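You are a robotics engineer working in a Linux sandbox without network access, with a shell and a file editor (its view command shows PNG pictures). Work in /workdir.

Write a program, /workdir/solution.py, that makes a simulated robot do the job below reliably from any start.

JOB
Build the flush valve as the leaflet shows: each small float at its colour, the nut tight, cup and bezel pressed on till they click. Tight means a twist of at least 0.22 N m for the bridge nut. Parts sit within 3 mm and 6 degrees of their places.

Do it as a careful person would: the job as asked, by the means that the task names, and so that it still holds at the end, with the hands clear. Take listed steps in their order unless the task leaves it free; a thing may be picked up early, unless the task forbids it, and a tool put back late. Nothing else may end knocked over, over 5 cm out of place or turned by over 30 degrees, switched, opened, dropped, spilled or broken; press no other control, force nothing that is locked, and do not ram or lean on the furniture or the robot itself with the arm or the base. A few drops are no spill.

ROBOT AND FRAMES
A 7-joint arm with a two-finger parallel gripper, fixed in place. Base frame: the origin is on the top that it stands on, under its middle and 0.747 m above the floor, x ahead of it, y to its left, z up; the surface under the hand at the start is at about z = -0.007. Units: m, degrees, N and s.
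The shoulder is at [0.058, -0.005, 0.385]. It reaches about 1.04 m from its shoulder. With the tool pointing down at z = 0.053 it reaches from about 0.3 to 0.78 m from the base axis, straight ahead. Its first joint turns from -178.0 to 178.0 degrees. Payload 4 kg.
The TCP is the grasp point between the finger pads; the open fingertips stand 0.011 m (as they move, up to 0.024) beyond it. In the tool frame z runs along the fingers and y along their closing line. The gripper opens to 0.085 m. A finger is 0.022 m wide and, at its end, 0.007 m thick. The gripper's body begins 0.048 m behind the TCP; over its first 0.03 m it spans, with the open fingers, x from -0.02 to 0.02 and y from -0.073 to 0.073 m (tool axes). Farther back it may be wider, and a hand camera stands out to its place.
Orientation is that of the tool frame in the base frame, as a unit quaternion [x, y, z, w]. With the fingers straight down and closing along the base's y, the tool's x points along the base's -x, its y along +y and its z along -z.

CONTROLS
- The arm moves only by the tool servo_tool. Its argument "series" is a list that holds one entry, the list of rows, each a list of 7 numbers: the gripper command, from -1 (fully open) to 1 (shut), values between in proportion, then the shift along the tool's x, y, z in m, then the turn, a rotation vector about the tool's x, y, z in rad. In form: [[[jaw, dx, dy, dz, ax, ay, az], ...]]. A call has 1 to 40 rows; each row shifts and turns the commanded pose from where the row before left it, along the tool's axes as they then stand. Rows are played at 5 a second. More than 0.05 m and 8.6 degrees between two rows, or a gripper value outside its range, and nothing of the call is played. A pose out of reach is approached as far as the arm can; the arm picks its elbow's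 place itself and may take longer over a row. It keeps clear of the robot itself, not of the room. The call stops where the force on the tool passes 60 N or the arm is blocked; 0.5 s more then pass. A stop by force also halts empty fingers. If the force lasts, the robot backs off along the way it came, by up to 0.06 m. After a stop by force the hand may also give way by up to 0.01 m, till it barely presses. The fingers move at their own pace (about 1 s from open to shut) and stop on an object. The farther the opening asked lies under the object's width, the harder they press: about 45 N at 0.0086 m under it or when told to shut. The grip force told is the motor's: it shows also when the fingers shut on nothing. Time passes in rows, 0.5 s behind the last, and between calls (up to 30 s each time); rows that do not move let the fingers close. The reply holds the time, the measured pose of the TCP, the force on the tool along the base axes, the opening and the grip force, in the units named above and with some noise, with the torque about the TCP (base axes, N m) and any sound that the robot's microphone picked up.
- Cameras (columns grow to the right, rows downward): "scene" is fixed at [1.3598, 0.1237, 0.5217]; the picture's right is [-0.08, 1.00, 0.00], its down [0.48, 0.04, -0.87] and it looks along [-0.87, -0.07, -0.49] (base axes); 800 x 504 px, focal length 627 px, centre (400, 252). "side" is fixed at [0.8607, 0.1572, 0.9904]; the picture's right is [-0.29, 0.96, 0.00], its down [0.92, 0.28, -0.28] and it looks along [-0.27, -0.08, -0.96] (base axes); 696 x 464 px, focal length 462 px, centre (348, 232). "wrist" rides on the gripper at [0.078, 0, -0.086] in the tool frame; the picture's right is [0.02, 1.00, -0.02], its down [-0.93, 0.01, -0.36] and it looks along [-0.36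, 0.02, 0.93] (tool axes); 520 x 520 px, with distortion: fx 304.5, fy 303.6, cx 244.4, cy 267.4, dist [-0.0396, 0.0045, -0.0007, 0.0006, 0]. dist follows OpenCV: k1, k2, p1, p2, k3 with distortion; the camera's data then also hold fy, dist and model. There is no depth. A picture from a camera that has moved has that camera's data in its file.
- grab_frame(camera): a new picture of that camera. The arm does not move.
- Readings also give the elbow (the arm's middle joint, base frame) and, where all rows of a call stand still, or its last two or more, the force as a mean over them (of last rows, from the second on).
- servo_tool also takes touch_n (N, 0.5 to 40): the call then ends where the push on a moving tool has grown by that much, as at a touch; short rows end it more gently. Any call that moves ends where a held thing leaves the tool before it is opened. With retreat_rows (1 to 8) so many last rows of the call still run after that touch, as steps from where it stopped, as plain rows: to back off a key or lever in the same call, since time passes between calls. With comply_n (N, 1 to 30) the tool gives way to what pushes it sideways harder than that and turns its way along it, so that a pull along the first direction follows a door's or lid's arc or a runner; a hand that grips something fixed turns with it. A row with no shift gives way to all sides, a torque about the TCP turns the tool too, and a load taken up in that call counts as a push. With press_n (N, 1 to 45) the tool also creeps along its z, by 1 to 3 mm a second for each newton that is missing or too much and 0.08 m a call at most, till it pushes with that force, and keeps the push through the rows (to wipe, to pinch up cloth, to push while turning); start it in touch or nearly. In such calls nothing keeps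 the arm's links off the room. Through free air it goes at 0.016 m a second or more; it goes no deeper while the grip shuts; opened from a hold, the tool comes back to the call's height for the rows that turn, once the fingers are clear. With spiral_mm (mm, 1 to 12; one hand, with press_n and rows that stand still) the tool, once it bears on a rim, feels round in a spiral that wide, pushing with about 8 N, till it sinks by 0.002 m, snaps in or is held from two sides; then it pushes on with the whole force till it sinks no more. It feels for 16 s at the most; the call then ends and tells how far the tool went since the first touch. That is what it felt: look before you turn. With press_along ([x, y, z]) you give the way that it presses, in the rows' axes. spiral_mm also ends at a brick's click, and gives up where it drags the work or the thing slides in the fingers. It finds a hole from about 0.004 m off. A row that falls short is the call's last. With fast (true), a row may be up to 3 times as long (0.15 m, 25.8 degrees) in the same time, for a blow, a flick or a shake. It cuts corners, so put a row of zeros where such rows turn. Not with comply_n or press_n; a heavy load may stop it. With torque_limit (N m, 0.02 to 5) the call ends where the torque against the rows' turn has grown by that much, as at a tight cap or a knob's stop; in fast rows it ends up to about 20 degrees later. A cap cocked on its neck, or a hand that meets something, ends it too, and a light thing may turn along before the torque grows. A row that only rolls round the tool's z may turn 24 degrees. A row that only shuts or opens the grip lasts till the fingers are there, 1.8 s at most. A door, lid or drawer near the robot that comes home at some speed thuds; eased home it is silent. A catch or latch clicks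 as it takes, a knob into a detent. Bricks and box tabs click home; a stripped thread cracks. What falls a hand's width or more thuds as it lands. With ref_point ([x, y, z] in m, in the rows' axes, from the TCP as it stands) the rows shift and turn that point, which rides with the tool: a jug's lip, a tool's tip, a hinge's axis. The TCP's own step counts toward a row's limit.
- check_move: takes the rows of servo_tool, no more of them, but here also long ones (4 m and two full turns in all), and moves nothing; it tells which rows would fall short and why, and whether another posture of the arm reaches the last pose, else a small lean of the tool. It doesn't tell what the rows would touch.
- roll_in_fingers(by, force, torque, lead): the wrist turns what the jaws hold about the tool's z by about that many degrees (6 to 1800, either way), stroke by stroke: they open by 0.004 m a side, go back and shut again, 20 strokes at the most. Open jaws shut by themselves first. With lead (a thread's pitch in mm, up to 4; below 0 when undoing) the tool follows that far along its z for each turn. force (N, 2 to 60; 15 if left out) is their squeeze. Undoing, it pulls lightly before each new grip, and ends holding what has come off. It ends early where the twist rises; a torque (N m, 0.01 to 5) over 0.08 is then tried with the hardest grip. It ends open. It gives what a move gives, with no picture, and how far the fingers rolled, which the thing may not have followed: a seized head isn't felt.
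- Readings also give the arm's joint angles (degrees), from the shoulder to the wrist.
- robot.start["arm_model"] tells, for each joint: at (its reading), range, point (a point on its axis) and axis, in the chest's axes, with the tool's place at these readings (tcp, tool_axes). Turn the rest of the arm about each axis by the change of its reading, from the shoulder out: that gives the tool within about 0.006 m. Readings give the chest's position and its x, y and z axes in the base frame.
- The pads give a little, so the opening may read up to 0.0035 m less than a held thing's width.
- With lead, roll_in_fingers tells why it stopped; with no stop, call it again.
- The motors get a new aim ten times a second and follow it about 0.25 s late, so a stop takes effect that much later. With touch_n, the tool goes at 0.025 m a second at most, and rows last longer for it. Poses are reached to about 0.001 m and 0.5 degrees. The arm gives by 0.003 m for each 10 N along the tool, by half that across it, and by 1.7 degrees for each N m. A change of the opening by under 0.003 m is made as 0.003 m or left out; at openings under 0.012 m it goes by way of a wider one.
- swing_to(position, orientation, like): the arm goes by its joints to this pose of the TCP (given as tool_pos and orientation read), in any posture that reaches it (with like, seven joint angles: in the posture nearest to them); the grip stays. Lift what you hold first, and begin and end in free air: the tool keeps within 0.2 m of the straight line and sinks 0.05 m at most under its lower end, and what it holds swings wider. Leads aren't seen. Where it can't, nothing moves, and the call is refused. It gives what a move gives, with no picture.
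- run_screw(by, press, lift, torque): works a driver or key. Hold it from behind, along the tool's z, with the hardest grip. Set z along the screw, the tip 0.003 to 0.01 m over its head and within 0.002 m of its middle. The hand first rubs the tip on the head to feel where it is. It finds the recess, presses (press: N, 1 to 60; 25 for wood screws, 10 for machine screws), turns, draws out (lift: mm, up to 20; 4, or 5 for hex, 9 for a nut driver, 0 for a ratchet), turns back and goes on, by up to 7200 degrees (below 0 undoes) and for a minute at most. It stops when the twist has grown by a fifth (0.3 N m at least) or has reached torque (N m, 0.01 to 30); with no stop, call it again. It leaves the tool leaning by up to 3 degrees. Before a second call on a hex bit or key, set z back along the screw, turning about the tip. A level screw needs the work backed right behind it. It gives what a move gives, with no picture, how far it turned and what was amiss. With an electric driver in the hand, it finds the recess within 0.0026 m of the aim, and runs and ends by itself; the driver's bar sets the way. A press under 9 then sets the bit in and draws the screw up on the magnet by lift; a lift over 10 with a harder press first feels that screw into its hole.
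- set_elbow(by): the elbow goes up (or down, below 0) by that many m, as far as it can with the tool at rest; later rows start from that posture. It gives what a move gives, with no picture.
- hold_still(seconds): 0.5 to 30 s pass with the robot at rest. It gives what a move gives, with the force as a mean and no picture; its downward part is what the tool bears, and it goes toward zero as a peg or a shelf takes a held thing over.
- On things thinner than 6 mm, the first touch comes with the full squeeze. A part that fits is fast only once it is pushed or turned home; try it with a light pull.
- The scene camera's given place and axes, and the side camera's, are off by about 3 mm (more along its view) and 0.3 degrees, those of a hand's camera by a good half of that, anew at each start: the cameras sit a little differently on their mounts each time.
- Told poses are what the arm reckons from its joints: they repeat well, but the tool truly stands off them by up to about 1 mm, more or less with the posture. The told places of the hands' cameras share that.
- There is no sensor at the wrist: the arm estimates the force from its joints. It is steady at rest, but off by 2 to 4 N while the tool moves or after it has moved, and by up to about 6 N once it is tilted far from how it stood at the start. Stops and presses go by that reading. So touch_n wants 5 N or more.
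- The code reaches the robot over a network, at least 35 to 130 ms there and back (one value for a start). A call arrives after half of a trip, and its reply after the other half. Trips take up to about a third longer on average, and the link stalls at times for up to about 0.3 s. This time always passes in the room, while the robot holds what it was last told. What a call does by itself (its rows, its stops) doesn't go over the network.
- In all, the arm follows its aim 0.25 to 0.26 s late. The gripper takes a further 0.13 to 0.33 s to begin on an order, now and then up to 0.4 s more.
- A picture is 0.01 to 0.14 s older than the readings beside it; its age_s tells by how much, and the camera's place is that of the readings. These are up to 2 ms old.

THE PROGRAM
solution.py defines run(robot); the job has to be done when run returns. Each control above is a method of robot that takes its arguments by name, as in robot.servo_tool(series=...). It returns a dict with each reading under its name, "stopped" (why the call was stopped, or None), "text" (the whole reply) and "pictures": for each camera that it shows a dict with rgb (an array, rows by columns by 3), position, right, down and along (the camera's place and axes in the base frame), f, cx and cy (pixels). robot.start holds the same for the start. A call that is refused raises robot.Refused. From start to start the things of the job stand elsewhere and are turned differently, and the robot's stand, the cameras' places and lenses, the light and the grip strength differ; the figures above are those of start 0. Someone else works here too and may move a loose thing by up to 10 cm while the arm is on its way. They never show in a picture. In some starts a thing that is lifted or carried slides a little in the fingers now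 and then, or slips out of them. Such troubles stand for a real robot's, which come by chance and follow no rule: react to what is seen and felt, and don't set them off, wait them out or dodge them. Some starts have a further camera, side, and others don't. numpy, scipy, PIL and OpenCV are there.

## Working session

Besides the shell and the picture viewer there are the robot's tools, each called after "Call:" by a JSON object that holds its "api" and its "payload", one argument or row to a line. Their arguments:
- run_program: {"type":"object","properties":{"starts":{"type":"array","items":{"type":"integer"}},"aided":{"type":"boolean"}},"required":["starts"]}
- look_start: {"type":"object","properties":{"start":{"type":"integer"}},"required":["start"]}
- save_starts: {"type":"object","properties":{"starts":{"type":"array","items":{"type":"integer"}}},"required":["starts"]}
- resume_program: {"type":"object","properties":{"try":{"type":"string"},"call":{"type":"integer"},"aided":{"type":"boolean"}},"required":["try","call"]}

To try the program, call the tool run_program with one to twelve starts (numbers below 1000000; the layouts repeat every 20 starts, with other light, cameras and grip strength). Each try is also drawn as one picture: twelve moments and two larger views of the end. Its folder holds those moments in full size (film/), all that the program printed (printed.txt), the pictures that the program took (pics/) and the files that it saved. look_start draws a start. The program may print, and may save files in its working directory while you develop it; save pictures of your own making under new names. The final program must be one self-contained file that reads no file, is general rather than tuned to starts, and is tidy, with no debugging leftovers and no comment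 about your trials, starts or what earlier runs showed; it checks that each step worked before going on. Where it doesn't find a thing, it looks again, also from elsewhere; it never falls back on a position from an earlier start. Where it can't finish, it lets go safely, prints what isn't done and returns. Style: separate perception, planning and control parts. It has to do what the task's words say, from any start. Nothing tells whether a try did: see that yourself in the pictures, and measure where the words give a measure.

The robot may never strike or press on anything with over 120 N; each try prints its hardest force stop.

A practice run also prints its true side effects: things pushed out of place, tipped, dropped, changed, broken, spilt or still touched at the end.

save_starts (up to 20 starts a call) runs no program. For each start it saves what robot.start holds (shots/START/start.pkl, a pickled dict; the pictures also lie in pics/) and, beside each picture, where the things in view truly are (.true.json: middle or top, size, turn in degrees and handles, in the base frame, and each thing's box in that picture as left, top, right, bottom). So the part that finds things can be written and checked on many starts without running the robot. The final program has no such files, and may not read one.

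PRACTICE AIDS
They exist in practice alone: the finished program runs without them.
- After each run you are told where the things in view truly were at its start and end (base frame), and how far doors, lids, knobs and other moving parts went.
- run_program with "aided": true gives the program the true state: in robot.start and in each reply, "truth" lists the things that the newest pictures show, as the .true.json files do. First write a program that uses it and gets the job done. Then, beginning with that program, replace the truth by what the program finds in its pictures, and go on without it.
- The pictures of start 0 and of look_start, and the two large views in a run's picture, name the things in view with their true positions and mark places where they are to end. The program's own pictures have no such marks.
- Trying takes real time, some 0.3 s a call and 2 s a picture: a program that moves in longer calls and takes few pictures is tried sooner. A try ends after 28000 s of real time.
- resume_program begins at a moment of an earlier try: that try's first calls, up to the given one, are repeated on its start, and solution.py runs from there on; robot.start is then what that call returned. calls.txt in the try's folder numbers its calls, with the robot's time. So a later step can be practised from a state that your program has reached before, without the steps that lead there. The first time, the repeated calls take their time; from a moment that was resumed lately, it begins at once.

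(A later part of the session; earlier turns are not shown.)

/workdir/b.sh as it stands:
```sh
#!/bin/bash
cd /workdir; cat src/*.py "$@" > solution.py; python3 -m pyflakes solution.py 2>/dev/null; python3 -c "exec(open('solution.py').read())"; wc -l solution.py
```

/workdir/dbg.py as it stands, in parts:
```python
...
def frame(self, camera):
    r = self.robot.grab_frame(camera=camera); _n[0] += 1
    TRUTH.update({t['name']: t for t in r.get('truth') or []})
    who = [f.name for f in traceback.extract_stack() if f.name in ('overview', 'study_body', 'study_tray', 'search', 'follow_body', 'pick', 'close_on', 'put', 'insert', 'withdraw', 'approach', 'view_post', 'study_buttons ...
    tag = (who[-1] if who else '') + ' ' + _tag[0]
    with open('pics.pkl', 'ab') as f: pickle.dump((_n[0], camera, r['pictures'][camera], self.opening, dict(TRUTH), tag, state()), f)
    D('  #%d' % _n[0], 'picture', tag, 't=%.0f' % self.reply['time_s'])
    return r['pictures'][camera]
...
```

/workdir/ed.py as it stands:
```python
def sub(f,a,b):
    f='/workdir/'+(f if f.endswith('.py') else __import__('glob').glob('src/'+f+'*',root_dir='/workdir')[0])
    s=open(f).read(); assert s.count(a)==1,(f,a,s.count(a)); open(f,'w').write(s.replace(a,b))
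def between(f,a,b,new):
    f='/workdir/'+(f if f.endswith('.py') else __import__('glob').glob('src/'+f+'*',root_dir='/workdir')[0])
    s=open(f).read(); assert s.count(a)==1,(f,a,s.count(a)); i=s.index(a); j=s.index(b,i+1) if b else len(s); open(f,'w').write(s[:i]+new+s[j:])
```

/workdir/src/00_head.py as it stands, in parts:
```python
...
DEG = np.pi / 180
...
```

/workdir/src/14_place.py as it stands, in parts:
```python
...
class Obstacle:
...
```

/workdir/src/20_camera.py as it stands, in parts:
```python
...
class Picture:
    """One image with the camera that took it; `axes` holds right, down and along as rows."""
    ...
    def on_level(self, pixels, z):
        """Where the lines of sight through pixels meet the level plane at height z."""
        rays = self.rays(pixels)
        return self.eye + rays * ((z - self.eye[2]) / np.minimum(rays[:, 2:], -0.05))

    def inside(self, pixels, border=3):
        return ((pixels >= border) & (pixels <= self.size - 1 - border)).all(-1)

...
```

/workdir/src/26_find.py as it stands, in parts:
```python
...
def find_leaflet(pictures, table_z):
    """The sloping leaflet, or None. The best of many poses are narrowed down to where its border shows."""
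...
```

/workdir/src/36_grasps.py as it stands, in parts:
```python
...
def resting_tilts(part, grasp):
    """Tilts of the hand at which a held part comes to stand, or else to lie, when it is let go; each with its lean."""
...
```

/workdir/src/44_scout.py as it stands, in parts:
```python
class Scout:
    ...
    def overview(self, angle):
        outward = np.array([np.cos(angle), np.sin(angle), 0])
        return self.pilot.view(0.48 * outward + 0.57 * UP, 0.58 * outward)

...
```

```bash
cd /workdir && sed -n 25,55p src/20_camera.py; sed -n 185,235p src/36_grasps.py; sed -n 1,45p src/40_arm.py; cat dbg.py | head -30; cat rs.py; cat ed.py
```

```text
        x, y = local[..., 0] / depth, local[..., 1] / depth
        k1, k2, p1, p2, k3 = self.lens
        xc, yc = np.clip(x, -2, 2), np.clip(y, -2, 2)
        r2 = np.minimum(x * x + y * y, 2.2)
        gain = 1 + r2 * (k1 + r2 * (k2 + r2 * k3))
        u = x * gain + 2 * p1 * xc * yc + p2 * (r2 + 2 * xc * xc)
        v = y * gain + 2 * p2 * xc * yc + p1 * (r2 + 2 * yc * yc)
        return np.clip(np.stack([u, v], -1), -20, 20) * self.focal + self.centre

    def rays(self, pixels):
        """Base-frame directions of the lines of sight through pixels."""
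        matrix = np.array([[self.focal[0], 0, self.centre[0]], [0, self.focal[1], self.centre[1]], [0, 0, 1]])
        flat = cv2.undistortPoints(np.asarray(pixels, float).reshape(-1, 1, 2), matrix, self.lens)[:, 0]
        return np.c_[flat, np.ones(len(flat))] @ self.axes

    def on_level(self, pixels, z):
        """Where the lines of sight through pixels meet the level plane at height z."""
        rays = self.rays(pixels)
        return self.eye + rays * ((z - self.eye[2]) / np.minimum(rays[:, 2:], -0.05))

    def inside(self, pixels, border=3):
        return ((pixels >= border) & (pixels <= self.size - 1 - border)).all(-1)

    def shows(self, points, solids=(), border=3):
        """Which points lie in the image with neither the hand nor one of the solids before them."""
        seen = self.inside(self.project(points), border)
        for solid in filter(None, [self.hand, self.held, *solids]):
            if seen.any():
                seen[seen] = ~solid.hides(points[seen], self.eye)
        return seen

    else:
        opening = fingertip_gap(part, place.scale)
        pos = rest.top + tip_reach(opening) * UP
    above = rest.pos * FLAT + UP * (place.valve_top() + 0.05)
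    reaches = [Reach(np.array([above, *sighting_spots(above, rot), pos]), rot) for rot in map(tool_frame, HEADINGS)]
    return opening, space.rank(reaches, hand_balls(opening), place.fixtures)


def resting_tilts(part, grasp):
    """Tilts of the hand at which a held part comes to stand, or else to lie, when it is let go; each with its lean."""
    upright, tipping = np.arctan2(grasp.axis[0], -grasp.axis[2]), np.arctan2(grasp.radius, grasp.height / 2)
    tilts = [(upright, 0.0)] + [(tilt, abs(wrap(tilt - upright))) for tilt in STEEP_TILTS if abs(upright) > 50 * DEG]
    tilts = [(tilt, lean) for tilt, lean in tilts if lean < tipping]
    if tipping < 66 * DEG:
        tilts += [(wrap(upright + side * np.pi / 2), np.pi / 2) for side in (-1, 1)]
    return [(tilt, lean) for tilt, lean in tilts if abs(tilt) < 75 * DEG]


def free_spots(place, part, near):
    """Spots on the trays or near a point that have room for a part; the near, roomy and easily reached ones first."""
    spots = np.vstack([near + grid(0.06, 0.03)] + [tray.to_base(grid(0.12, 0.03)) for tray in place.trays])
    spots[:, 2] = [place.ground(spot) for spot in spots]
    away, radius = np.linalg.norm((spots - near) * FLAT, axis=1), part.shape.radius * place.scale
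    room = AMPLE_ROOM + clearances(spots[:, None] + 5 * MM * UP, radius + AMPLE_ROOM, place.obstacles(part))
    costs = away / 0.12 + np.abs(np.linalg.norm(spots * FLAT, axis=1) - Space.EASY_RADIUS) / 0.06 - room / 0.01
    return [spots[k] for k in np.argsort(costs) if room[k] > 0 and (spots[k, 2] > place.table_z or away[k] < 0.09)]


def plan_set_downs(space, part, grasp, near):
    """Ways to set a held part down on a free spot, as nearly upright as the hand can."""
    spots, tilts = free_spots(space.place, part, near), resting_tilts(part, grasp)
    balls = np.r_[working_hand(part, grasp, PICK_GAP), hand_balls(0, grasp)]
    for chosen in (spots[:8], spots[8:32]):
        reaches = []
        for (rank, spot), (tilt, lean), heading in product(enumerate(chosen), tilts, HEADINGS[::2]):
            rot = tool_frame(heading, tilt)
            solid = grasp.carried_by(np.zeros(3), rot)
            pos = spot - solid.middle + UP * (solid.highest - solid.middle[2] + MM)
            reaches.append(Reach(from_above(pos), rot, rank / 4 + lean / (5 * DEG)))
        reaches = space.rank(reaches, balls, space.place.obstacles(part))
        if reaches:
            break
    return reaches


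# ======================================================================================================
# Control
# ======================================================================================================

class StepFailed(Exception):
    """A step did not work out."""


class Arm:
    """The robot's controls in the base frame. `pos` and `rot` are measured, `aim_pos` and `aim_rot` commanded."""

    MAX_ROWS = 40

    def __init__(self, robot):
        self.robot, self.jaw, self.clicked = robot, -1.0, False
        self.read(robot.start)
        self.aim_pos, self.aim_rot = self.pos, self.rot

    def read(self, reply):
        self.reply = reply
        self.pos, self.rot = np.array(reply["tool_pos"], float), Rotation.from_quat(reply["orientation"]).as_matrix()
        self.joints, self.force = np.radians(reply["joint angles"]), np.array(reply["force"], float)
        self.opening, self.squeeze = reply["gripper_width"], reply["finger_force"]
        self.let_go = "left the tool" in (reply.get("stopped") or "")
        self.clicked |= "snap" in (reply.get("heard") or "")

    def call(self, control, **arguments):
        """Runs a control. Where the tool ends away from its aim, the next move starts from where it is."""
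        self.read(getattr(self.robot, control)(**arguments))
        if self.reply["stopped"] or np.linalg.norm(self.pos - self.aim_pos) > 1.6 * MM:
            self.aim_pos = self.pos
        if np.linalg.norm(turn_vector(self.rot.T @ self.aim_rot)) > 0.8 * DEG:
            self.aim_rot = self.rot
        return self.reply

    def play(self, rows, **options):
        return self.call("servo_tool", series=[[[self.jaw, *map(float, row)] for row in rows]], **options)

    def follow(self, spots, rots, rest=1, **options):
        """Takes the tool through poses, one a row. Returns whether it went without being stopped."""
        for first in range(0, len(spots), self.MAX_ROWS - rest):
            rows = []
            for pos, rot in islice(zip(spots, rots), first, first + self.MAX_ROWS - rest):

import pickle, time, traceback
np.set_printoptions(precision=2, suppress=True, linewidth=200)
_log = open('log.txt', 'w'); _n = [0]; TRUTH = {}; _tag = ['']; _pl = [None]
def D(*a): print(*a, file=_log, flush=True)
_call = Arm.call
def call(self, control, **k):
    try: r = _call(self, control, **k); _n[0] += 1
    except self.robot.Refused as e: D('  REFUSED', control, e); raise
    extra = ','.join('%s=%s' % (a, b) for a, b in k.items() if a not in ('series', 'position', 'orientation', 'like'))
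    st = (r['stopped'] or '').replace('the force on the tool changed by as much as was asked', 'TOUCH')[:90]
    D('  #%d' % _n[0], control[:5], extra, 'p', (self.pos / MM).round(1), 'e', ((self.pos - self.aim_pos) / MM).round(1), 'F', self.force, 'Mz', r['moment'][2], 'w %.1f/%.0f' % (self.opening / MM, self.squeeze), st, r.get('heard') or '')
    if self.let_go and _pl[0].hold: print('LETGO', _tag[0], _n[0])
    if r.get('heard') and r['heard'] != 'snap': print('HEARD', r['heard'], _n[0])
    return r
Arm.call = call
def frame(self, camera):
    r = self.robot.grab_frame(camera=camera); _n[0] += 1
    TRUTH.update({t['name']: t for t in r.get('truth') or []})
    who = [f.name for f in traceback.extract_stack() if f.name in ('overview', 'study_body', 'study_tray', 'search', 'follow_body', 'pick', 'close_on', 'put', 'insert', 'withdraw', 'approach', 'view_post', 'study_buttons')]
    tag = (who[-1] if who else '') + ' ' + _tag[0]
    with open('pics.pkl', 'ab') as f: pickle.dump((_n[0], camera, r['pictures'][camera], self.opening, dict(TRUTH), tag, state()), f)
    D('  #%d' % _n[0], 'picture', tag, 't=%.0f' % self.reply['time_s'])
    return r['pictures'][camera]
Arm.frame = frame
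def state():
    P = _pl[0]; pl = P.place; so = lambda s: s and (s.pos, s.rot, s.scale)
    return dict(table_z=pl.table_z, scale=pl.scale, body=so(pl.body), posts=dict(pl.posts), loose={p.name: so(s) for p, s in pl.loose.items()}, fitted=[p.name for p in pl.fitted],
                trays=[(t.shape.boxes.max((0, 2))[:2], t.pos, t.rot) for t in pl.trays], leaflet=[so(o.solid) for o in pl.fixtures[1:]], mount=(P.mount.eye, P.mount.axes),
                hold=P.hold and (P.hold.part.name, so(P.hold.solid), so(P.hold.looks), P.hold.support), joints=P.arm.joints, arm=(P.arm.pos, P.arm.rot), told=mean_pose(P.mount.told))
# rs.py RUN N [nparts] [extra code file]: builds a resuming solution.py from the state at the first picture at/after call N
import sys,base64,zlib,pickle,os
from pv import pics
run,n=sys.argv[1],int(sys.argv[2]); R=pics(run); st=R[min([k for k in R if k>=n] or [max(R)])][6]
start=pickle.load(open(f'runs/{run}/start.pkl','rb')); base={k:start[k] for k in ('arm_model','chest position','chest axes')}
open('/tmp/res.py','w').write(f'''
import base64
_st, _base = pickle.loads(base64.b64decode({base64.b64encode(pickle.dumps((st,base)))!r}))
NAME = {{p.name: p for p in PARTS}}
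def before(f): pass
def after(f): pass
def run(robot):
    r = robot.hold_still(seconds=0.5); robot.start.update(r); robot.start.update(_base); robot.start['pictures'] = robot.grab_frame(camera='wrist')['pictures']
    pilot = Pilot(robot); scout = Scout(pilot); fitter = Fitter(pilot, scout); pl, st = pilot.place, _st
    pilot.arm.jaw = float(np.clip(1 - 2 * (pilot.arm.opening - 0.007 * (pilot.arm.squeeze > 10)) / FULL_OPENING, -1, 1))
    pl.table_z, pl.scale, pl.posts = st['table_z'], st['scale'], st['posts']; pilot.mount.eye, pilot.mount.axes = st['mount']
    pl.body = Solid(BODY, *st['body']); pl.loose = {{NAME[k]: Solid(NAME[k].shape, *v) for k, v in st['loose'].items()}}; pl.fitted = [NAME[k] for k in st['fitted']]
    pl.trays = [Solid(tray_rim(*h), p, r) for h, p, r in st['trays']]; pl.fixtures += [Obstacle(Solid(LEAFLET, *s), 0.02) for s in st['leaflet']]
    todo = [p for p in PARTS if p not in pl.fitted][:{sys.argv[3]}]
    todo = before(fitter) or todo
    for p in todo: fitter.fit(p); print('fitted', p.name, _n[0])
    after(fitter)
'''+(open(sys.argv[4]).read() if len(sys.argv)>4 else ''))
os.system('./b.sh dbg.py /tmp/res.py')
def sub(f,a,b):
    f='/workdir/'+(f if f.endswith('.py') else __import__('glob').glob('src/'+f+'*',root_dir='/workdir')[0])
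    s=open(f).read(); assert s.count(a)==1,(f,a,s.count(a)); open(f,'w').write(s.replace(a,b))
def between(f,a,b,new):
    f='/workdir/'+(f if f.endswith('.py') else __import__('glob').glob('src/'+f+'*',root_dir='/workdir')[0])
    s=open(f).read(); assert s.count(a)==1,(f,a,s.count(a)); i=s.index(a); j=s.index(b,i+1) if b else len(s); open(f,'w').write(s[:i]+new+s[j:])
```

```bash
cd /workdir && python3 - <<'E'
from ed import *
between('20','    def on_level(','    def inside(','')
sub('36','def resting_tilts(part, grasp)','def resting_tilts(grasp)')
sub('36','resting_tilts(part, grasp)','resting_tilts(grasp)')
sub('40','self.opening, self.squeeze = reply["gripper_width"], reply["finger_force"]','self.opening = reply["gripper_width"]')
sub('dbg.py','self.squeeze',"self.reply['finger_force']")
sub('rs.py','pilot.arm.squeeze',"pilot.arm.reply['finger_force']")
E
./b.sh; python3 lint.py; cat src/44_scout.py src/46_fitter.py
```

```text
2115 solution.py
undefined top self


class Scout:
    """Looks for the things of the job and keeps the workplace up to date."""

    def __init__(self, pilot):
        self.pilot, self.place = pilot, pilot.place

    def unfitted(self):
        held = self.pilot.hold and self.pilot.hold.part
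        return [part for part in PARTS if part not in self.place.fitted and part is not held]

    def survey(self):
        """Finds the body, the leaflet, the trays and the parts."""
        pilot, place = self.pilot, self.place
        pilot.rise_to(pilot.CLEAR_HEIGHT)
        side = 1 if pilot.arm.pos[1] > 0 else -1
        pictures = [self.overview(side * angle) for angle in (36 * DEG, 0, -36 * DEG)]
        body = find_body(pictures, place, REACH_AREA)
        for angle in (-side * 70 * DEG, side * 70 * DEG):
            if body is None or abs(angle - bearing(body.pos)) < 58 * DEG:
                pictures.append(self.overview(angle))
        for chosen in (pictures, *([picture] for picture in reversed(pictures))):
            body = body or find_body(chosen, place, REACH_AREA)
        if body is None:
            raise StepFailed("the valve body is nowhere to be seen")
        place.measure_by(body)
        leaflet = find_leaflet(pictures + [Picture(pilot.arm.frame("scene"))], place.table_z)
        if leaflet is not None:
            place.fixtures.append(Obstacle(leaflet, 0.02))
        self.study_body(pictures)
        for tray, score in find_trays(TopView(pictures, REACH_AREA, place.table_z + TRAY_RIM, 6 * MM), half_turn(4), 5):
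            taken = any(level_distance(tray.pos, other.pos) < 0.2 for other in place.trays)
            if score > 0.45 and not taken and len(place.loose) < len(PARTS):
                self.study_tray(tray)

    def overview(self, angle):
        outward = np.array([np.cos(angle), np.sin(angle), 0])
        return self.pilot.view(0.48 * outward + 0.57 * UP, 0.58 * outward)

    def study_body(self, overviews):
        """Measures the body from both of its long sides and reads its colour marks."""
        place = self.place
        outline = np.array([(x, y, z) for x in (-0.08, 0.08) for y, z in ((-0.06, 0), (0.06, 0), (0, 0.17))])
        for along, aside, height in ((0, 0.12, 0.33), (0, 0.13, 0.32), (0.04, 0.15, 0.3), (-0.04, 0.16, 0.3)):
            pictures, before = [], place.body
            for side in (1, -1):
                eye = place.body.to_base((along, side * aside, height))
                pictures.append(self.pilot.view(eye, place.body.to_base(outline)))
                self.follow_body(pictures[-1])
            if level_distance(before.pos, place.body.pos) > 8 * MM:
                continue
            body, fit = refine(place.body, pictures, across=3 * MM, height=3 * MM, growth=0.02, reaches=WIDE_REACHES)
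            redder = max((read_marks(body, picture) for picture in pictures), key=abs)
            if fit.support > BODY_SHOWN and abs(redder) > 0.1:
                body, spin = gauge_body(body, overviews + pictures)
                self.pilot.mount.turn_view(spin)
                place.measure_by(body)
                place.posts.update(orange=np.sign(redder) * ROD_OFFSET, green=-np.sign(redder) * ROD_OFFSET)
                return
        raise StepFailed("the colour marks on the valve body can't be made out")

    def follow_body(self, picture):
        """Returns whether the picture shows the body where it was; if not, looks from above where it is now."""
        place, before = self.place, self.place.body
        body, fit = measure_body(place, [picture])
        if fit.support > BODY_SHOWN and level_distance(body.pos, before.pos) < 3 * MM:
            return True
        for offset in ((0, 0, 0.42), (-0.1, 0.1, 0.45), (-0.1, -0.1, 0.55)):
            body = find_body([self.pilot.view(before.pos + offset, before.pos)], place, around(before.pos, 0.3))
            if body is not None:
                place.move_body(body)
                return False
        raise StepFailed("the valve body is no longer to be seen")

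    def expect_body(self, picture):
        """Passes on a picture that has to show the body where it was."""
        if not self.follow_body(picture):
            raise StepFailed("the valve is no longer where it was")
        return picture

    def inspect(self, part, pictures):
        """The part as it sits on its post. If the pictures leave a doubt, two more are taken."""
        place = self.place
        if not pictures or not self.follow_body(pictures[-1]):
            pictures = self.view_post(part)
        solid, fit = find_on_post(part, pictures, place)
        if fit.support < STILL_THERE or not is_seated(solid, place.seat(part), part.run):
            pictures = pictures + self.view_post(part)
            solid, fit = find_on_post(part, pictures, place)
        seen = fit.support - colour_doubt(solid, part.colour, pictures) > 0.35
        if seen and solid.pos[2] < place.seat(part, part.entry - 3).pos[2]:
            return solid
        place.fitted.remove(part)
        place.last_seen[part] = solid.middle
        if seen:
            place.loose[part] = solid
        raise StepFailed("it is not on its post")

    def study_buttons(self):
        """Measures the centre button's place in the cup, whose rim shows round the buttons only from straight above."""
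        place, top = self.place, self.place.seat(CENTRE_BUTTON).top
        pictures = [self.expect_body(self.pilot.view(top + 0.16 * UP, top))]
        place.off_centre.clear()
        shift = measure_fitted(CENTRE_BUTTON, pictures, place) - measure_fitted(CUP, pictures, place)
        place.off_centre[CENTRE_BUTTON] = place.body.to_local(place.body.pos + shift)

    def view_post(self, part):
        seat = self.place.seat(part)
        over = seat.top * FLAT + UP * (self.place.valve_top() + 0.15)
        return [self.pilot.view(over + side * 0.09 * seat.rot[:, 1], seat.top) for side in (1, -1)]

    def view_twice(self, spot, apart, height=0.29):
        """Two pictures of the table round a spot."""
        patch = spot * FLAT + grid(0.15, 0.1)
        return [self.pilot.view(spot * FLAT + side * apart / 2 + height * UP, patch) for side in (1, -1)]

    def study_tray(self, guess):
        place, area = self.place, around(guess.pos, 0.23)
        pictures = self.view_twice(guess.pos, 0.12 * guess.rot[:, 1])
        yaws = guess.yaw + np.arange(-4, 4.5) * DEG
        (tray, score), = find_trays(TopView(pictures, area, place.table_z + TRAY_RIM, 2 * MM), yaws, 1)
        known = len(place.loose)
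        place.trays.append(tray)
        update_parts(place, pictures, area, PARTS)
        if score < 0.55 or len(place.loose) <= known:
            place.trays.pop()

    def look_round(self, spot, reach):
        """A picture from where the hand is, in which the parts round a spot are checked."""
        picture = self.pilot.look()
        update_parts(self.place, [picture], around(spot, reach), self.unfitted())
        return picture

    def search(self, part):
        """Returns whether a missing part is found: where it was, on the trays or round the valve."""
        place = self.place
        start = place.last_seen.get(part, place.body.pos)
        trays = [tray.pos for tray in place.trays]
        spots = sorted([start, place.body.pos] + trays, key=lambda spot: level_distance(spot, start))
        for height, spot in product((0.29, 0.45), spots + [(tray + place.body.pos) / 2 for tray in trays]):
            with suppress(NoWay):
                pictures = self.view_twice(spot, 0.1 * unit(np.cross(UP, spot)), height)
                update_parts(place, pictures, around(spot, 0.75 * height), self.unfitted(), fallen=[part])
            if part in place.loose:
                return True
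        return False


class Fitter:
    """Takes the parts and fits them to the valve."""

    ATTEMPTS = 10
    # Where a part is tried next (mm off its aim) each time that it meets an edge instead of going on.
    PROBES = [(0, 0, 0)] * 2 + [(radius * np.cos(angle), radius * np.sin(angle), 0)
                                for radius in (0.8, 1.5) for angle in np.array([0, 180, 60, 240, 120, 300]) * DEG]

    def __init__(self, pilot, scout):
        self.pilot, self.scout, self.arm, self.place, self.space = pilot, scout, pilot.arm, pilot.place, pilot.space
        self.taken_from, self.failed_grasps = None, []

    def fit(self, part):
        """Fits one part. After a mishap it goes on from whatever state that left the part in."""
        self.failed_grasps, self.arm.clicked = [], False
        for attempt in range(1, self.ATTEMPTS + 1):
            try:
                solid = self.scout.inspect(part, []) if part in self.place.fitted else self.bring(part)
                if not is_seated(solid, self.place.seat(part), part.run):
                    self.push_down(part, solid)
                if part.fastening != "loose":
                    self.fasten(part)
                return
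            except StepFailed as failure:
                if attempt == self.ATTEMPTS:
                    raise
                print(f"{part.name}: {failure}; trying again")

    def bring(self, part):
        """Takes the part to its post, and returns it as it sits there."""
        if self.pilot.hold is None:
            if part not in self.place.loose and not self.scout.search(part):
                self.place.fitted.append(part)
                return self.scout.inspect(part, [])
            if part is BEZEL:
                self.scout.study_buttons()
            self.pick(part)
        self.put(part)
        return self.withdraw(part)

    def pick(self, part):
        pilot, place, arm = self.pilot, self.place, self.arm
        reach = self.go_over(part)
        arm.grip(jaw_opening(part, reach.grasp, reach.gap))
        solid, pictures = place.loose[part], []
        low = reach.path[-1] + UP * (solid.highest + 0.03 - reach.path[-1][2])
        for spot, distance in ((None, 0.14), (low, 0.09)):
            if spot is not None:
                pilot.move(spot)
            pictures.append(self.scout.look_round(solid.middle, distance))
            if part not in place.loose or level_distance(place.loose[part].middle, solid.middle) > 5 * MM:
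                raise StepFailed("it is no longer where it was")
            if not pick_is_clear(self.space, part, reach):
                raise StepFailed("something is in the way of the fingers")
        solid, _ = refine(place.loose[part], pictures, place.valve())
        pos, rot = nearest_tool_pose(part, reach.grasp, solid, reach.rot)
        (pilot.settle if reach.gap < PICK_GAP else pilot.move)(pos * FLAT + low * UP, rot)
        self.failed_grasps.append(rot)
        if not pilot.feel(pos, 4 * MM, 9):
            pilot.rise_to(low[2])
            raise StepFailed("the fingers met something")
        self.close_on(part, reach.grasp.carried_by(pos, rot), reach.grasp)
        self.failed_grasps.pop()
        if not place.is_on_valve(solid):
            self.taken_from = solid.middle
        pilot.rise_to(max(pos[2] + HOVER, place.valve_top() + 0.05 if place.is_on_valve(solid) else 0), 0.015)
        pilot.look()

    def go_over(self, part):
        """Takes the hand over a loose part. One that there is no way to is forgotten, to be looked for afresh."""
        try:
            picks = plan_picks(self.space, part, self.failed_grasps)
            if not picks:
                self.drag_clear(part)
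                picks = plan_picks(self.space, part, self.failed_grasps)
            return self.pilot.travel(picks)
        except NoWay:
            self.place.last_seen[part] = self.place.loose.pop(part).middle
            raise

    def drag_clear(self, part):
        pilot, solid = self.pilot, self.place.loose[part]
        above, hooked, end = pilot.travel(plan_drags(self.space, part)).path
        self.arm.grip(0)
        if pilot.feel(hooked, 5 * MM) and pilot.feel(end, 2 * MM):
            self.place.loose[part] = solid.moved(end - hooked)
        pilot.rise_to(above[2])

    def close_on(self, part, solid, grasp):
        pilot, arm, width = self.pilot, self.arm, jaw_opening(part, grasp)
        arm.grip(width - (3 if part.is_soft else 9) * MM)
        picture = pilot.look()
        solid = find_in_grip(part, solid, picture)
        if not -5.5 * MM < arm.opening - width < 3 * MM or solid is None:
            arm.grip(jaw_opening(part, grasp, PICK_GAP))
            pilot.rise_to(arm.pos[2] + HOVER)
            raise StepFailed("the fingers did not close on it")
        pilot.hold = Hold(part, solid, picture)
        del self.place.loose[part]

    def put(self, part):
        pilot, place, arm = self.pilot, self.place, self.arm
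        try:
            reach, pictures = pilot.travel(plan_placings(self.space, part, pilot.hold.solid)), []
        except NoWay:
            self.set_down()
            raise StepFailed("it has to be taken another way") from None
        for spot in reach.path[:2]:
            pilot.move(spot)
            pictures.append(self.scout.expect_body(pilot.look()))
            pilot.hold.trim(pictures[-1])
        with suppress(PartLost):
            if not self.insert(part, pictures, reach.grasp.carried_by(reach.path[-1], reach.rot).pos[2]):
                pilot.rise_to(reach.path[0][2])
                self.set_down()
                raise StepFailed("it would not go on")
        pilot.hold = None
        place.fitted.append(part)
        arm.grip(jaw_opening(part, reach.grasp, RELEASE_GAP))

    def withdraw(self, part):
        """Takes the empty hand up off the valve, and returns the part as it sits there."""
        pilot, pictures = self.pilot, []
        pilot.rise_to(self.place.valve_top() + 0.05, 0.015)
        self.arm.grip(FULL_OPENING)
        for spot in sighting_spots(self.arm.aim_pos, self.arm.aim_rot):
            pilot.move(spot)
            pictures.append(pilot.look())
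        return self.scout.inspect(part, pictures)

    def aim(self, part, pictures):
        """The part's seat, by the pictures of the valve and of the part that is to guide it."""
        place = self.place
        body, _ = measure_body(place, pictures)
        place.move_body(body)
        seat = place.with_body(body).seat(part)
        return seat.moved(measure_fitted(GUIDES[part], pictures, place.with_body(body))) if part in GUIDES else seat

    def insert(self, part, pictures, lowest):
        """Lowers the held part along its post until its underside is at `lowest`. Returns whether it went on."""
        pilot, place, arm = self.pilot, self.place, self.arm
        edge = entry = place.seat(part, part.entry).pos[2]
        bears = lowest < place.seat(part, part.seat + part.run + 0.5).pos[2]

        def tool_at(seat, z, offset=0):
            return nearest_tool_pose(part, pilot.hold.solid, seat.moved(offset + UP * (z - seat.pos[2])), arm.aim_rot)

        pos, rot = tool_at(self.aim(part, pictures), edge + 5 * MM)
        pilot.move(pos * FLAT + arm.aim_pos * UP, rot)
        if not pilot.feel(pos, 4 * MM):
            return False
        axis = pilot.hold.solid.axis
        for count, probe in enumerate(self.PROBES):
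            seat = self.aim(part, pictures + [pilot.look()])
            if pilot.hold.solid.axis @ axis < np.cos(10 * DEG):
                break
            on_post = edge < entry - 3 * MM
            pilot.settle(*tool_at(seat, edge + 1.5 * MM, np.array(probe) * MM), sway=0 if on_post else 4 * MM)
            foot = arm.aim_pos - UP * pilot.hold.solid.carried_by(arm.aim_pos, arm.aim_rot).pos[2]
            if pilot.feel(foot + UP * (edge - 3 * MM), 0.8 * MM, 6):
                pilot.feel(foot + UP * (lowest - 3 * MM * bears), 3 * MM)
            edge = pilot.held().pos[2]
            slides_home = part.fastening == "loose" and edge < entry - 12 * MM and count > 3
            if edge < lowest + 3 * MM or slides_home:
                return True
            pilot.rise_to(arm.pos[2] + 3 * MM)
        return False

    def approach(self, opening, reaches):
        """Brings the empty hand over the valve, and returns the place that it is to go down to."""
        reach = self.pilot.travel(reaches)
        self.scout.expect_body(self.pilot.look())
        self.arm.grip(opening)
        return reach.path[-1]

    def push_down(self, part, solid):
        """Frees a part that has caught on its post, so that it slides home."""
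        pos = self.approach(*plan_pushes(self.space, part, solid))
        self.pilot.feel(pos - 15 * MM * UP, 2 * MM, 12)
        if not is_seated(self.withdraw(part), self.place.seat(part), part.run):
            raise StepFailed("it is stuck on its post")

    def fasten(self, part):
        """Screws or presses a part home."""
        pos = self.approach(*plan_fastenings(self.space, part))
        try:
            (self.tighten if part.fastening == "screwed" else self.press)(pos)
        finally:
            solid = self.withdraw(part)
        if not is_seated(solid, self.place.seat(part), 0):
            raise StepFailed("it is still above its seat")

    def tighten(self, pos):
        """Takes the fingers down round the nut, runs it down its thread and tightens it.

        The valve stands loose, so only short turns are made with a twist that might take it along.
        """
        if not self.pilot.feel(pos, 3 * MM):
            raise StepFailed("the fingers met something")
        for degrees, torque in ((720, 0.7 * TIGHT_TORQUE), (12, 1.25 * TIGHT_TORQUE)):
            if not any(self.twist(degrees, torque) for _ in range(3)):
                raise StepFailed("it did not get tight")
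        self.twist(6, 1.7 * TIGHT_TORQUE)

    def twist(self, degrees, torque):
        """Turns the nut on. Returns whether the twist reached the torque."""
        stop = self.arm.call("roll_in_fingers", by=degrees, force=20, torque=torque, lead=NUT_PITCH)["stopped"]
        if stop and "twist" not in stop:
            raise StepFailed(f"the turning was stopped ({stop})")
        return "torque asked for" in (stop or "")

    def press(self, pos):
        """Presses on the part's rim with both fingertips, harder and harder, until it clicks."""
        arm = self.arm
        self.pilot.feel(pos - 6 * MM * UP, 2 * MM)
        for force in (15, 25, 35, 45):
            arm.play([[0] * 6] * 10, press_n=force)
            if arm.clicked:
                return
        for _ in range(4):
            if not arm.clicked and arm.force[2] < 52:
                arm.play([[0, 0, 0.7 * MM, 0, 0, 0], [0] * 6])
        if not arm.clicked:
            raise StepFailed("it did not click")

    def set_down(self):
        """Stands the held part on a free spot."""
        pilot, part, grasp = self.pilot, self.pilot.hold.part, self.pilot.hold.solid
        reach = pilot.travel(plan_set_downs(self.space, part, grasp, self.taken_from))
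        pilot.move(reach.path[-2])
        pilot.feel(reach.path[-1] - 3 * MM * UP, 2 * MM)
        self.place.last_seen[part], pilot.hold = pilot.held().middle, None
        self.arm.grip(jaw_opening(part, grasp, PICK_GAP))
        pilot.rise_to(reach.path[0][2], 0.015)


def run(robot):
    pilot = Pilot(robot)
    scout = Scout(pilot)
    fitter = Fitter(pilot, scout)
    to_do = list(PARTS)
    try:
        scout.survey()
        while to_do:
            fitter.fit(to_do[0])
            to_do.pop(0)
        print("The flush valve is built.")
    except (StepFailed, robot.Refused) as failure:
        print(f"Stopped: {failure}. Not done: {', '.join(part.name for part in to_do)}.")
    with suppress(StepFailed, robot.Refused):
        if pilot.hold:
            fitter.set_down()
    with suppress(StepFailed, robot.Refused):
        pilot.go_clear()
```

```bash
cd /workdir && grep -n "def find_leaflet" -A32 src/26_find.py src/25_topview.py; sed -n 1,40p src/00_head.py
```

```text
src/26_find.py:58:def find_leaflet(pictures, table_z):
src/26_find.py-59-    """The sloping leaflet, or None. The best of many poses are narrowed down to where its border shows."""
src/26_find.py-60-    sheet = Solid(LEAFLET, UP * (table_z + 2 * MM), turn((LEAFLET_SLOPE, 0, 0)))
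src/26_find.py-61-    (left, right), (bottom, top), _ = LEAFLET.boxes[0]
src/26_find.py-62-    corners = sheet.to_base([(left, bottom, 0), (right, bottom, 0), (right, top, 0), (left, top, 0)])
src/26_find.py-63-    sides = [(a + (b - a) / 8, b + (a - b) / 8) for a, b in zip(corners, np.roll(corners, -1, 0))]
src/26_find.py-64-    border, tangents = segments(sides, 0.05)
src/26_find.py-65-    outward = np.cross(tangents, sheet.axis)
src/26_find.py-66-    poses = np.vstack([grid(0.8, 0.04) + (0.3, 0, yaw) for yaw in np.arange(0, 360, 10) * DEG])
src/26_find.py-67-    nudges = np.vstack([grid(1, 0.5) + UP * yaw for yaw in np.linspace(-4, 4, 5)])
src/26_find.py-68-    for margin in np.array([40, 25, 16, 10, 7, 5]) * MM:
src/26_find.py-69-        scores = sum(paper_contrast(picture, poses, border, outward, margin) for picture in pictures)
src/26_find.py-70-        best = poses[np.argsort(-scores)[:150]]
src/26_find.py-71-        poses = (best[:, None] + margin * nudges).reshape(-1, 3)
src/26_find.py-72-    return sheet.moved(best[0] * FLAT, best[0] * UP) if scores.max() > 0.2 else None
src/26_find.py-73-
src/26_find.py-74-
src/26_find.py-75-def find_trays(view, yaws, count):
src/26_find.py-76-    """Likely trays in a view at the height of their rims, each with its score."""
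src/26_find.py-77-    def sides(yaw, half_gap, half_length):
src/26_find.py-78-        ends = [[(side * x, -half_length, 0), (side * x, half_length, 0)]
src/26_find.py-79-                for side in (-1, 1) for x in (half_gap, half_gap - 4 * MM)]
src/26_find.py-80-        return view.match(*segments(np.array(ends) @ turn(-UP * yaw), view.cell))
src/26_find.py-81-
src/26_find.py-82-    widths, lengths = (np.arange(low, high, view.cell) for low, high in TRAY_HALF_SIZES)
src/26_find.py-83-    scores, sizes = [], []
src/26_find.py-84-    for yaw in yaws:
src/26_find.py-85-        long = np.array([sides(yaw, width, lengths[0] - 0.01) for width in widths])
src/26_find.py-86-        short = np.array([sides(yaw + np.pi / 2, length, widths[0] - 0.01) for length in lengths])
src/26_find.py-87-        scores.append((long.max(0) + short.max(0)) / 2)
src/26_find.py-88-        sizes.append(np.uint8([long.argmax(0), short.argmax(0)]))
src/26_find.py-89-    trays = []
src/26_find.py-90-    for point, layer, score in view.peaks(scores, count, 2 * widths[0]):
"""Builds the flush valve from its loose parts, in the leaflet's order.

The file has four parts:
  models      the shapes of the kit and of the hand
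  perception  finds and measures those shapes in pictures
  planning    chooses grasps, views and arm postures that are clear of everything
  control     moves the arm and runs the steps, checking each before the next

Lengths are in metres and angles in radians, unless a name says otherwise.
"""
import copy
from contextlib import suppress
from dataclasses import dataclass, field, replace
from functools import cached_property
from itertools import islice, product
from types import SimpleNamespace

import cv2
import numpy as np
from scipy.spatial import cKDTree
from scipy.spatial.transform import Rotation

MM = 0.001
DEG = np.pi / 180
UP = np.array([0.0, 0.0, 1.0])
FLAT = np.array([1.0, 1.0, 0.0])
PIXEL_SHIFT = 0.5


def turn(vector):
    """Rotation matrix of a rotation vector."""
    return cv2.Rodrigues(np.asarray(vector, float))[0]


def turns_about(axis, angles):
    cross = np.cross(np.eye(3), axis)
    return np.eye(3) + np.sin(angles)[:, None, None] * cross + (1 - np.cos(angles))[:, None, None] * (cross @ cross)


def turn_vector(matrix):
```

```bash
cd /workdir && python3 - <<'E'
from ed import *
sub('44','''        leaflet = find_leaflet(pictures + [Picture(pilot.arm.frame("scene"))], place.table_z)
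        if leaflet is not None:
            place.fixtures.append(Obstacle(leaflet, 0.02))
        self.study_body(pictures)
''','''        self.study_leaflet(pictures)
        self.study_body(pictures)
''')
sub('44','''    def study_body(self, overviews):
''','''    def study_leaflet(self, overviews):
        """Finds where the leaflet stands, for the arm to keep clear of it."""
        place, scene = self.place, [Picture(self.pilot.arm.frame("scene"))]
        leaflet = find_leaflet(overviews + scene, place.table_z)
        if leaflet is None:
            leaflet = find_leaflet([self.overview(angle * DEG) for angle in (54, 18, -18, -54)] + scene, place.table_z)
        if leaflet is not None:
            place.fixtures.append(Obstacle(leaflet, 0.02))

    def study_body(self, overviews):
''')
E
./b.sh dbg.py; cat sm.sh; cat lg.sh
```

```text
2182 solution.py
#!/bin/bash
for r in "$@"; do echo -n "$r"; grep -E "=====|^body |^on post|^hold|^felt|snap|roll_|FAILED" runs/$r/log.txt | sed -E 's/ +/ /g; s/ \]/]/' | awk '/=====/{printf "\n%s: ", $2" "$3; next} /^body/{printf "b%s ", $NF; next} /^hold/{printf "h%s%s ", $4, ($5=="SLID"?"SLID":""); next} /^felt/{printf "[%s %s ", substr($2,1,1), $NF; next} /snap/{printf "SNAP %s ", $3; next} /roll_/{printf "ROLL "; next} /FAILED/{printf "FAIL "; next} /^on post/{for(i=1;i<=NF;i++) if($i=="sup") printf "P%s(%s %s) ", $(i+1), $(i-3), $(i-1)}' | sed -E 's/([^0-9])0\./\1./g'; echo; done
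#!/bin/bash
# lg.sh run from to
sed -n "/$2/,/$3/p" runs/$1/log.txt | sed -E 's/stopped in row ([0-9]+): the force on the tool changed by as much as was asked[^|]*/TOUCH\1/g; s/np.float64//g; s/, .press_along.: \[[^]]*\]//; s/  +/ /g; s/\[ /[/g' | cut -c1-${4:-260}
```

Call:
{"api": "run_program", "payload": {
  "starts": [66,67,68,69,70,79],
  "aided": true
}}

```text
start 66: the program ran to its end; ended at 962 s after 482 calls; force stops 0; side effects: none; picture: runs/039_start66/film.png
truly, at the start (base frame, m): flush valve body middle [0.503, -0.335, 0.075], turned -131.0 degrees; valve seal middle [0.601, -0.649, 0.001], turned 89.0 degrees; valve piston middle [0.576, -0.557, 0.007], turned 116.0 degrees; main float middle [0.435, -0.003, 0.014], turned -55.0 degrees; long float stop middle [0.58, -0.124, 0.017], turned 130.0 degrees; half flush float middle [0.4, -0.529, 0.008], turned -102.0 degrees; short float stop middle [0.503, -0.519, 0.004], turned -46.0 degrees; full flush float middle [0.398, -0.632, 0.008], turned 168.0 degrees; valve bridge middle [0.36, -0.05, -0.001], turned 78.0 degrees; ring button middle [0.526, -0.108, 0.007], turned 51.0 degrees; centre button middle [0.5, -0.574, 0.011], turned 49.0 degrees; bridge nut middle [0.424, -0.106, 0.001], turned -44.0 degrees; button cup middle [0.482, -0.646, 0.009], turned -87.0 degrees; button bezel middle [0.537, -0.011, 0.002], turned -32.0 degrees; button tray middle [0.476, -0.05, -0.004], turned 83.0 degrees
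truly, at the end (base frame, m): flush valve body middle [0.503, -0.335, 0.075], turned -131.0 degrees; valve seal middle [0.503, -0.335, 0.029], turned 64.0 degrees; valve piston middle [0.503, -0.335, 0.049], turned 65.0 degrees; main float middle [0.503, -0.335, 0.082], turned 39.0 degrees; long float stop middle [0.537, -0.297, 0.046], turned 59.0 degrees; half flush float middle [0.537, -0.297, 0.083], turned -128.0 degrees; short float stop middle [0.47, -0.373, 0.033], turned 79.0 degrees; full flush float middle [0.47, -0.374, 0.057], turned -123.0 degrees; valve bridge middle [0.503, -0.336, 0.118], turned -131.0 degrees; ring button middle [0.503, -0.335, 0.178], turned 98.0 degrees; centre button middle [0.503, -0.335, 0.182], turned 12.0 degrees; bridge nut middle [0.503, -0.335, 0.13], turned -99.0 degrees; button cup middle [0.503, -0.335, 0.164], turned -68.0 degrees; button bezel middle [0.503, -0.335, 0.174], turned -104.0 degrees; flush valve leaflet middle [0.153, -0.363, 0.123], turned 95.0 degrees
The flush valve is built.

start 67: the program ran to its end; ended at 1346 s after 684 calls; force stops 0; side effects: none; picture: runs/039_start67/film.png
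truly, at the start (base frame, m): flush valve body middle [0.41, 0.316, 0.072], turned -116.0 degrees; valve seal middle [0.518, -0.009, 0.003], turned 84.0 degrees; valve piston middle [0.453, -0.003, 0.009], turned 104.0 degrees; main float middle [0.512, 0.116, 0.015], turned 36.0 degrees; long float stop middle [0.547, 0.525, 0.018], turned 164.0 degrees; half flush float middle [0.36, 0.028, 0.01], turned 132.0 degrees; short float stop middle [0.437, 0.124, 0.006], turned 113.0 degrees; full flush float middle [0.371, 0.12, 0.01], turned -8.0 degrees; valve bridge middle [0.368, 0.611, 0.001], turned -112.0 degrees; ring button middle [0.471, 0.523, 0.009], turned -145.0 degrees; centre button middle [0.405, 0.075, 0.013], turned 52.0 degrees; bridge nut middle [0.412, 0.516, 0.003], turned -106.0 degrees; button cup middle [0.454, 0.618, 0.011], turned 16.0 degrees; button bezel middle [0.54, 0.6, 0.004], turned -92.0 degrees; flush valve leaflet middle [0.176, 0.385, 0.125], turned 91.0 degrees; button tray middle [0.468, 0.581, -0.002], turned 70.0 degrees
truly, at the end (base frame, m): flush valve body middle [0.41, 0.316, 0.072], turned -118.0 degrees; valve seal middle [0.41, 0.317, 0.029], turned -173.0 degrees; valve piston middle [0.41, 0.316, 0.048], turned 16.0 degrees; main float middle [0.409, 0.316, 0.079], turned 37.0 degrees; long float stop middle [0.431, 0.358, 0.045], turned 150.0 degrees; half flush float middle [0.431, 0.358, 0.08], turned 109.0 degrees; short float stop middle [0.388, 0.275, 0.032], turned 115.0 degrees; full flush float middle [0.388, 0.274, 0.055], turned -51.0 degrees; valve bridge middle [0.411, 0.316, 0.112], turned -118.0 degrees; ring button middle [0.41, 0.317, 0.168], turned -102.0 degrees; centre button middle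 [0.41, 0.317, 0.172], turned -156.0 degrees; bridge nut middle [0.41, 0.316, 0.123], turned -114.0 degrees; button cup middle [0.41, 0.316, 0.155], turned 48.0 degrees; button bezel middle [0.41, 0.316, 0.165], turned -73.0 degrees; flush valve leaflet middle [0.176, 0.385, 0.125], turned 91.0 degrees
LETGO valve seal 32
PUSH 70
valve bridge: it is no longer where it was #258; trying again
ring button: the valve is no longer where it was #398; trying again
button bezel: it would not go on #553; trying again
The flush valve is built.

start 68: the program ran to its end; ended at 1008 s after 490 calls; force stops 0; side effects: none; picture: runs/039_start68/film.png
truly, at the start (base frame, m): flush valve body middle [0.488, -0.003, 0.075], turned -145.0 degrees; valve seal middle [0.76, -0.152, 0.001], turned 124.0 degrees; valve piston middle [0.718, -0.06, 0.007], turned -127.0 degrees; main float middle [0.262, 0.259, 0.014], turned 61.0 degrees; long float stop middle [0.406, 0.306, 0.017], turned 40.0 degrees; half flush float middle [0.554, -0.195, 0.008], turned -9.0 degrees; short float stop middle [0.64, -0.098, 0.004], turned 3.0 degrees; full flush float middle [0.621, -0.245, 0.008], turned 136.0 degrees; valve bridge middle [0.293, 0.154, -0.001], turned -34.0 degrees; ring button middle [0.404, 0.261, 0.007], turned -1.0 degrees; centre button middle [0.639, -0.15, 0.011], turned -151.0 degrees; bridge nut middle [0.359, 0.2, 0.001], turned 114.0 degrees; button cup middle [0.66, -0.195, 0.009], turned 4.0 degrees; button bezel middle [0.351, 0.321, 0.002], turned -44.0 degrees; button tray middle [0.335, 0.237, -0.004], turned 148.0 degrees
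truly, at the end (base frame, m): flush valve body middle [0.487, -0.003, 0.075], turned -145.0 degrees; valve seal middle [0.487, -0.003, 0.029], turned 29.0 degrees; valve piston middle [0.487, -0.004, 0.049], turned 177.0 degrees; main float middle [0.487, -0.004, 0.082], turned -9.0 degrees; long float stop middle [0.53, 0.026, 0.046], turned 158.0 degrees; half flush float middle [0.53, 0.026, 0.083], turned -11.0 degrees; short float stop middle [0.446, -0.033, 0.033], turned 96.0 degrees; full flush float middle [0.446, -0.032, 0.057], turned 155.0 degrees; valve bridge middle [0.488, -0.004, 0.118], turned 35.0 degrees; ring button middle [0.487, -0.004, 0.178], turned -150.0 degrees; centre button middle [0.487, -0.003, 0.182], turned -95.0 degrees; bridge nut middle [0.487, -0.003, 0.13], turned 4.0 degrees; button cup middle [0.487, -0.003, 0.164], turned 13.0 degrees; button bezel middle [0.487, -0.003, 0.175], turned 156.0 degrees; float tray middle [0.658, -0.16, -0.004], turned 124.0 degrees; flush valve leaflet middle [0.32, -0.251, 0.123], turned 138.0 degrees
half flush float: it is no longer where it was #222; trying again
half flush float: it is no longer where it was #225; trying again
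The flush valve is built.

start 69: the program ran to its end; ended at 935 s after 469 calls; force stops 0; side effects: none; picture: runs/039_start69/film.png
truly, at the start (base frame, m): flush valve body middle [0.531, 0.042, 0.077], turned 120.0 degrees; valve seal middle [0.825, -0.114, 0.003], turned 138.0 degrees; valve piston middle [0.317, 0.281, 0.01], turned 72.0 degrees; main float middle [0.747, -0.195, 0.017], turned 71.0 degrees; long float stop middle [0.47, 0.243, 0.02], turned -12.0 degrees; half flush float middle [0.645, -0.174, 0.011], turned -14.0 degrees; short float stop middle [0.698, -0.08, 0.007], turned -67.0 degrees; full flush float middle [0.707, -0.236, 0.011], turned 49.0 degrees; valve bridge middle [0.257, 0.243, 0.001], turned 101.0 degrees; ring button middle [0.409, 0.212, 0.01], turned -139.0 degrees; centre button middle [0.702, -0.162, 0.014], turned -42.0 degrees; bridge nut middle [0.341, 0.192, 0.004], turned 21.0 degrees; button cup middle [0.739, -0.064, 0.012], turned -165.0 degrees; button bezel middle [0.426, 0.329, 0.004], turned -85.0 degrees; flush valve leaflet middle [0.327, -0.16, 0.125], turned 134.0 degrees; float tray middle [0.73, -0.15, -0.002], turned 138.0 degrees
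truly, at the end (base frame, m): flush valve body middle [0.53, 0.042, 0.077], turned 119.0 degrees; valve seal middle [0.53, 0.041, 0.031], turned 82.0 degrees; valve piston middle [0.53, 0.042, 0.051], turned 46.0 degrees; main float middle [0.531, 0.042, 0.084], turned 11.0 degrees; long float stop middle [0.555, -0.003, 0.048], turned 93.0 degrees; half flush float middle [0.555, -0.002, 0.085], turned 136.0 degrees; short float stop middle [0.506, 0.086, 0.035], turned -127.0 degrees; full flush float middle [0.505, 0.086, 0.059], turned -14.0 degrees; valve bridge middle [0.53, 0.041, 0.12], turned -61.0 degrees; ring button middle [0.53, 0.042, 0.179], turned 88.0 degrees; centre button middle [0.531, 0.043, 0.183], turned -76.0 degrees; bridge nut middle [0.53, 0.042, 0.131], turned 128.0 degrees; button cup middle [0.53, 0.042, 0.164], turned 180.0 degrees; button bezel middle [0.53, 0.042, 0.175], turned 149.0 degrees; flush valve leaflet middle [0.327, -0.16, 0.125], turned 134.0 degrees
SURVEY 12 2 2
LETGO valve seal 35
valve piston: it is no longer where it was #57; trying again
The flush valve is built.

start 70: the program ran to its end; ended at 1013 s after 506 calls; force stops 0; side effects: none; picture: runs/039_start70/film.png
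truly, at the start (base frame, m): flush valve body middle [0.454, 0.333, 0.086], turned -139.0 degrees; valve seal middle [0.47, 0.028, 0.01], turned 88.0 degrees; valve piston middle [0.464, 0.113, 0.017], turned -130.0 degrees; main float middle [0.378, 0.047, 0.024], turned 134.0 degrees; long float stop middle [0.483, 0.578, 0.027], turned -19.0 degrees; half flush float middle [0.291, 0.131, 0.018], turned -22.0 degrees; short float stop middle [0.388, 0.16, 0.014], turned -45.0 degrees; full flush float middle [0.317, 0.048, 0.018], turned 40.0 degrees; valve bridge middle [0.291, 0.619, 0.008], turned 97.0 degrees; ring button middle [0.429, 0.531, 0.017], turned -33.0 degrees; centre button middle [0.353, 0.09, 0.021], turned -179.0 degrees; bridge nut middle [0.374, 0.523, 0.011], turned 84.0 degrees; button cup middle [0.355, 0.627, 0.019], turned -137.0 degrees; button bezel middle [0.466, 0.685, 0.011], turned -65.0 degrees; float tray middle [0.386, 0.083, 0.005], turned 88.0 degrees
truly, at the end (base frame, m): flush valve body middle [0.454, 0.333, 0.086], turned -139.0 degrees; valve seal middle [0.454, 0.334, 0.039], turned 11.0 degrees; valve piston middle [0.454, 0.332, 0.059], turned -42.0 degrees; main float middle [0.454, 0.333, 0.093], turned -138.0 degrees; long float stop middle [0.493, 0.367, 0.056], turned -26.0 degrees; half flush float middle [0.493, 0.367, 0.094], turned -97.0 degrees; short float stop middle [0.415, 0.298, 0.042], turned -92.0 degrees; full flush float middle [0.415, 0.299, 0.067], turned -24.0 degrees; valve bridge middle [0.454, 0.334, 0.13], turned 41.0 degrees; ring button middle [0.455, 0.333, 0.19], turned -44.0 degrees; centre button middle [0.455, 0.334, 0.194], turned -138.0 degrees; bridge nut middle [0.454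, 0.333, 0.142], turned -170.0 degrees; button cup middle [0.454, 0.333, 0.176], turned 160.0 degrees; button bezel middle [0.454, 0.333, 0.187], turned -67.0 degrees
LETGO valve seal 34
valve seal: it slipped out of the fingers #36; trying again
main float: it is no longer where it was #105; trying again
main float: it is no longer where it was #108; trying again
The flush valve is built.

start 79: the program ran to its end; ended at 1000 s after 492 calls; force stops 0; side effects: none; picture: runs/039_start79/film.png
truly, at the start (base frame, m): flush valve body middle [0.389, 0.286, 0.071], turned 9.0 degrees; valve seal middle [0.503, 0.026, 0.002], turned 98.0 degrees; valve piston middle [0.464, 0.112, 0.009], turned 10.0 degrees; main float middle [0.441, 0.642, 0.015], turned -103.0 degrees; long float stop middle [0.364, 0.087, 0.018], turned -158.0 degrees; half flush float middle [0.319, 0.117, 0.009], turned -79.0 degrees; short float stop middle [0.428, 0.146, 0.006], turned -109.0 degrees; full flush float middle [0.317, 0.017, 0.009], turned -86.0 degrees; valve bridge middle [0.365, 0.63, 0.001], turned -106.0 degrees; ring button middle [0.485, 0.519, 0.009], turned -152.0 degrees; centre button middle [0.519, 0.546, 0.012], turned -47.0 degrees; bridge nut middle [0.402, 0.527, 0.003], turned -141.0 degrees; button cup middle [0.408, 0.004, 0.01], turned -118.0 degrees; button bezel middle [0.521, 0.626, 0.003], turned 85.0 degrees; flush valve leaflet middle [0.147, 0.385, 0.125], turned 92.0 degrees; float tray middle [0.415, 0.063, -0.002], turned 98.0 degrees
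truly, at the end (base frame, m): flush valve body middle [0.387, 0.287, 0.071], turned 7.0 degrees; valve seal middle [0.387, 0.287, 0.028], turned 137.0 degrees; valve piston middle [0.387, 0.287, 0.047], turned 46.0 degrees; main float middle [0.388, 0.287, 0.077], turned -157.0 degrees; long float stop middle [0.341, 0.28, 0.044], turned -146.0 degrees; half flush float middle [0.341, 0.281, 0.078], turned -95.0 degrees; short float stop middle [0.433, 0.292, 0.032], turned -25.0 degrees; full flush float middle [0.433, 0.293, 0.054], turned -92.0 degrees; valve bridge middle [0.387, 0.287, 0.111], turned -172.0 degrees; ring button middle [0.387, 0.287, 0.165], turned -99.0 degrees; centre button middle [0.387, 0.287, 0.169], turned 13.0 degrees; bridge nut middle [0.387, 0.287, 0.121], turned -50.0 degrees; button cup middle [0.387, 0.287, 0.152], turned -96.0 degrees; button bezel middle [0.387, 0.287, 0.162], turned 108.0 degrees
SWING 181
The flush valve is built.
```

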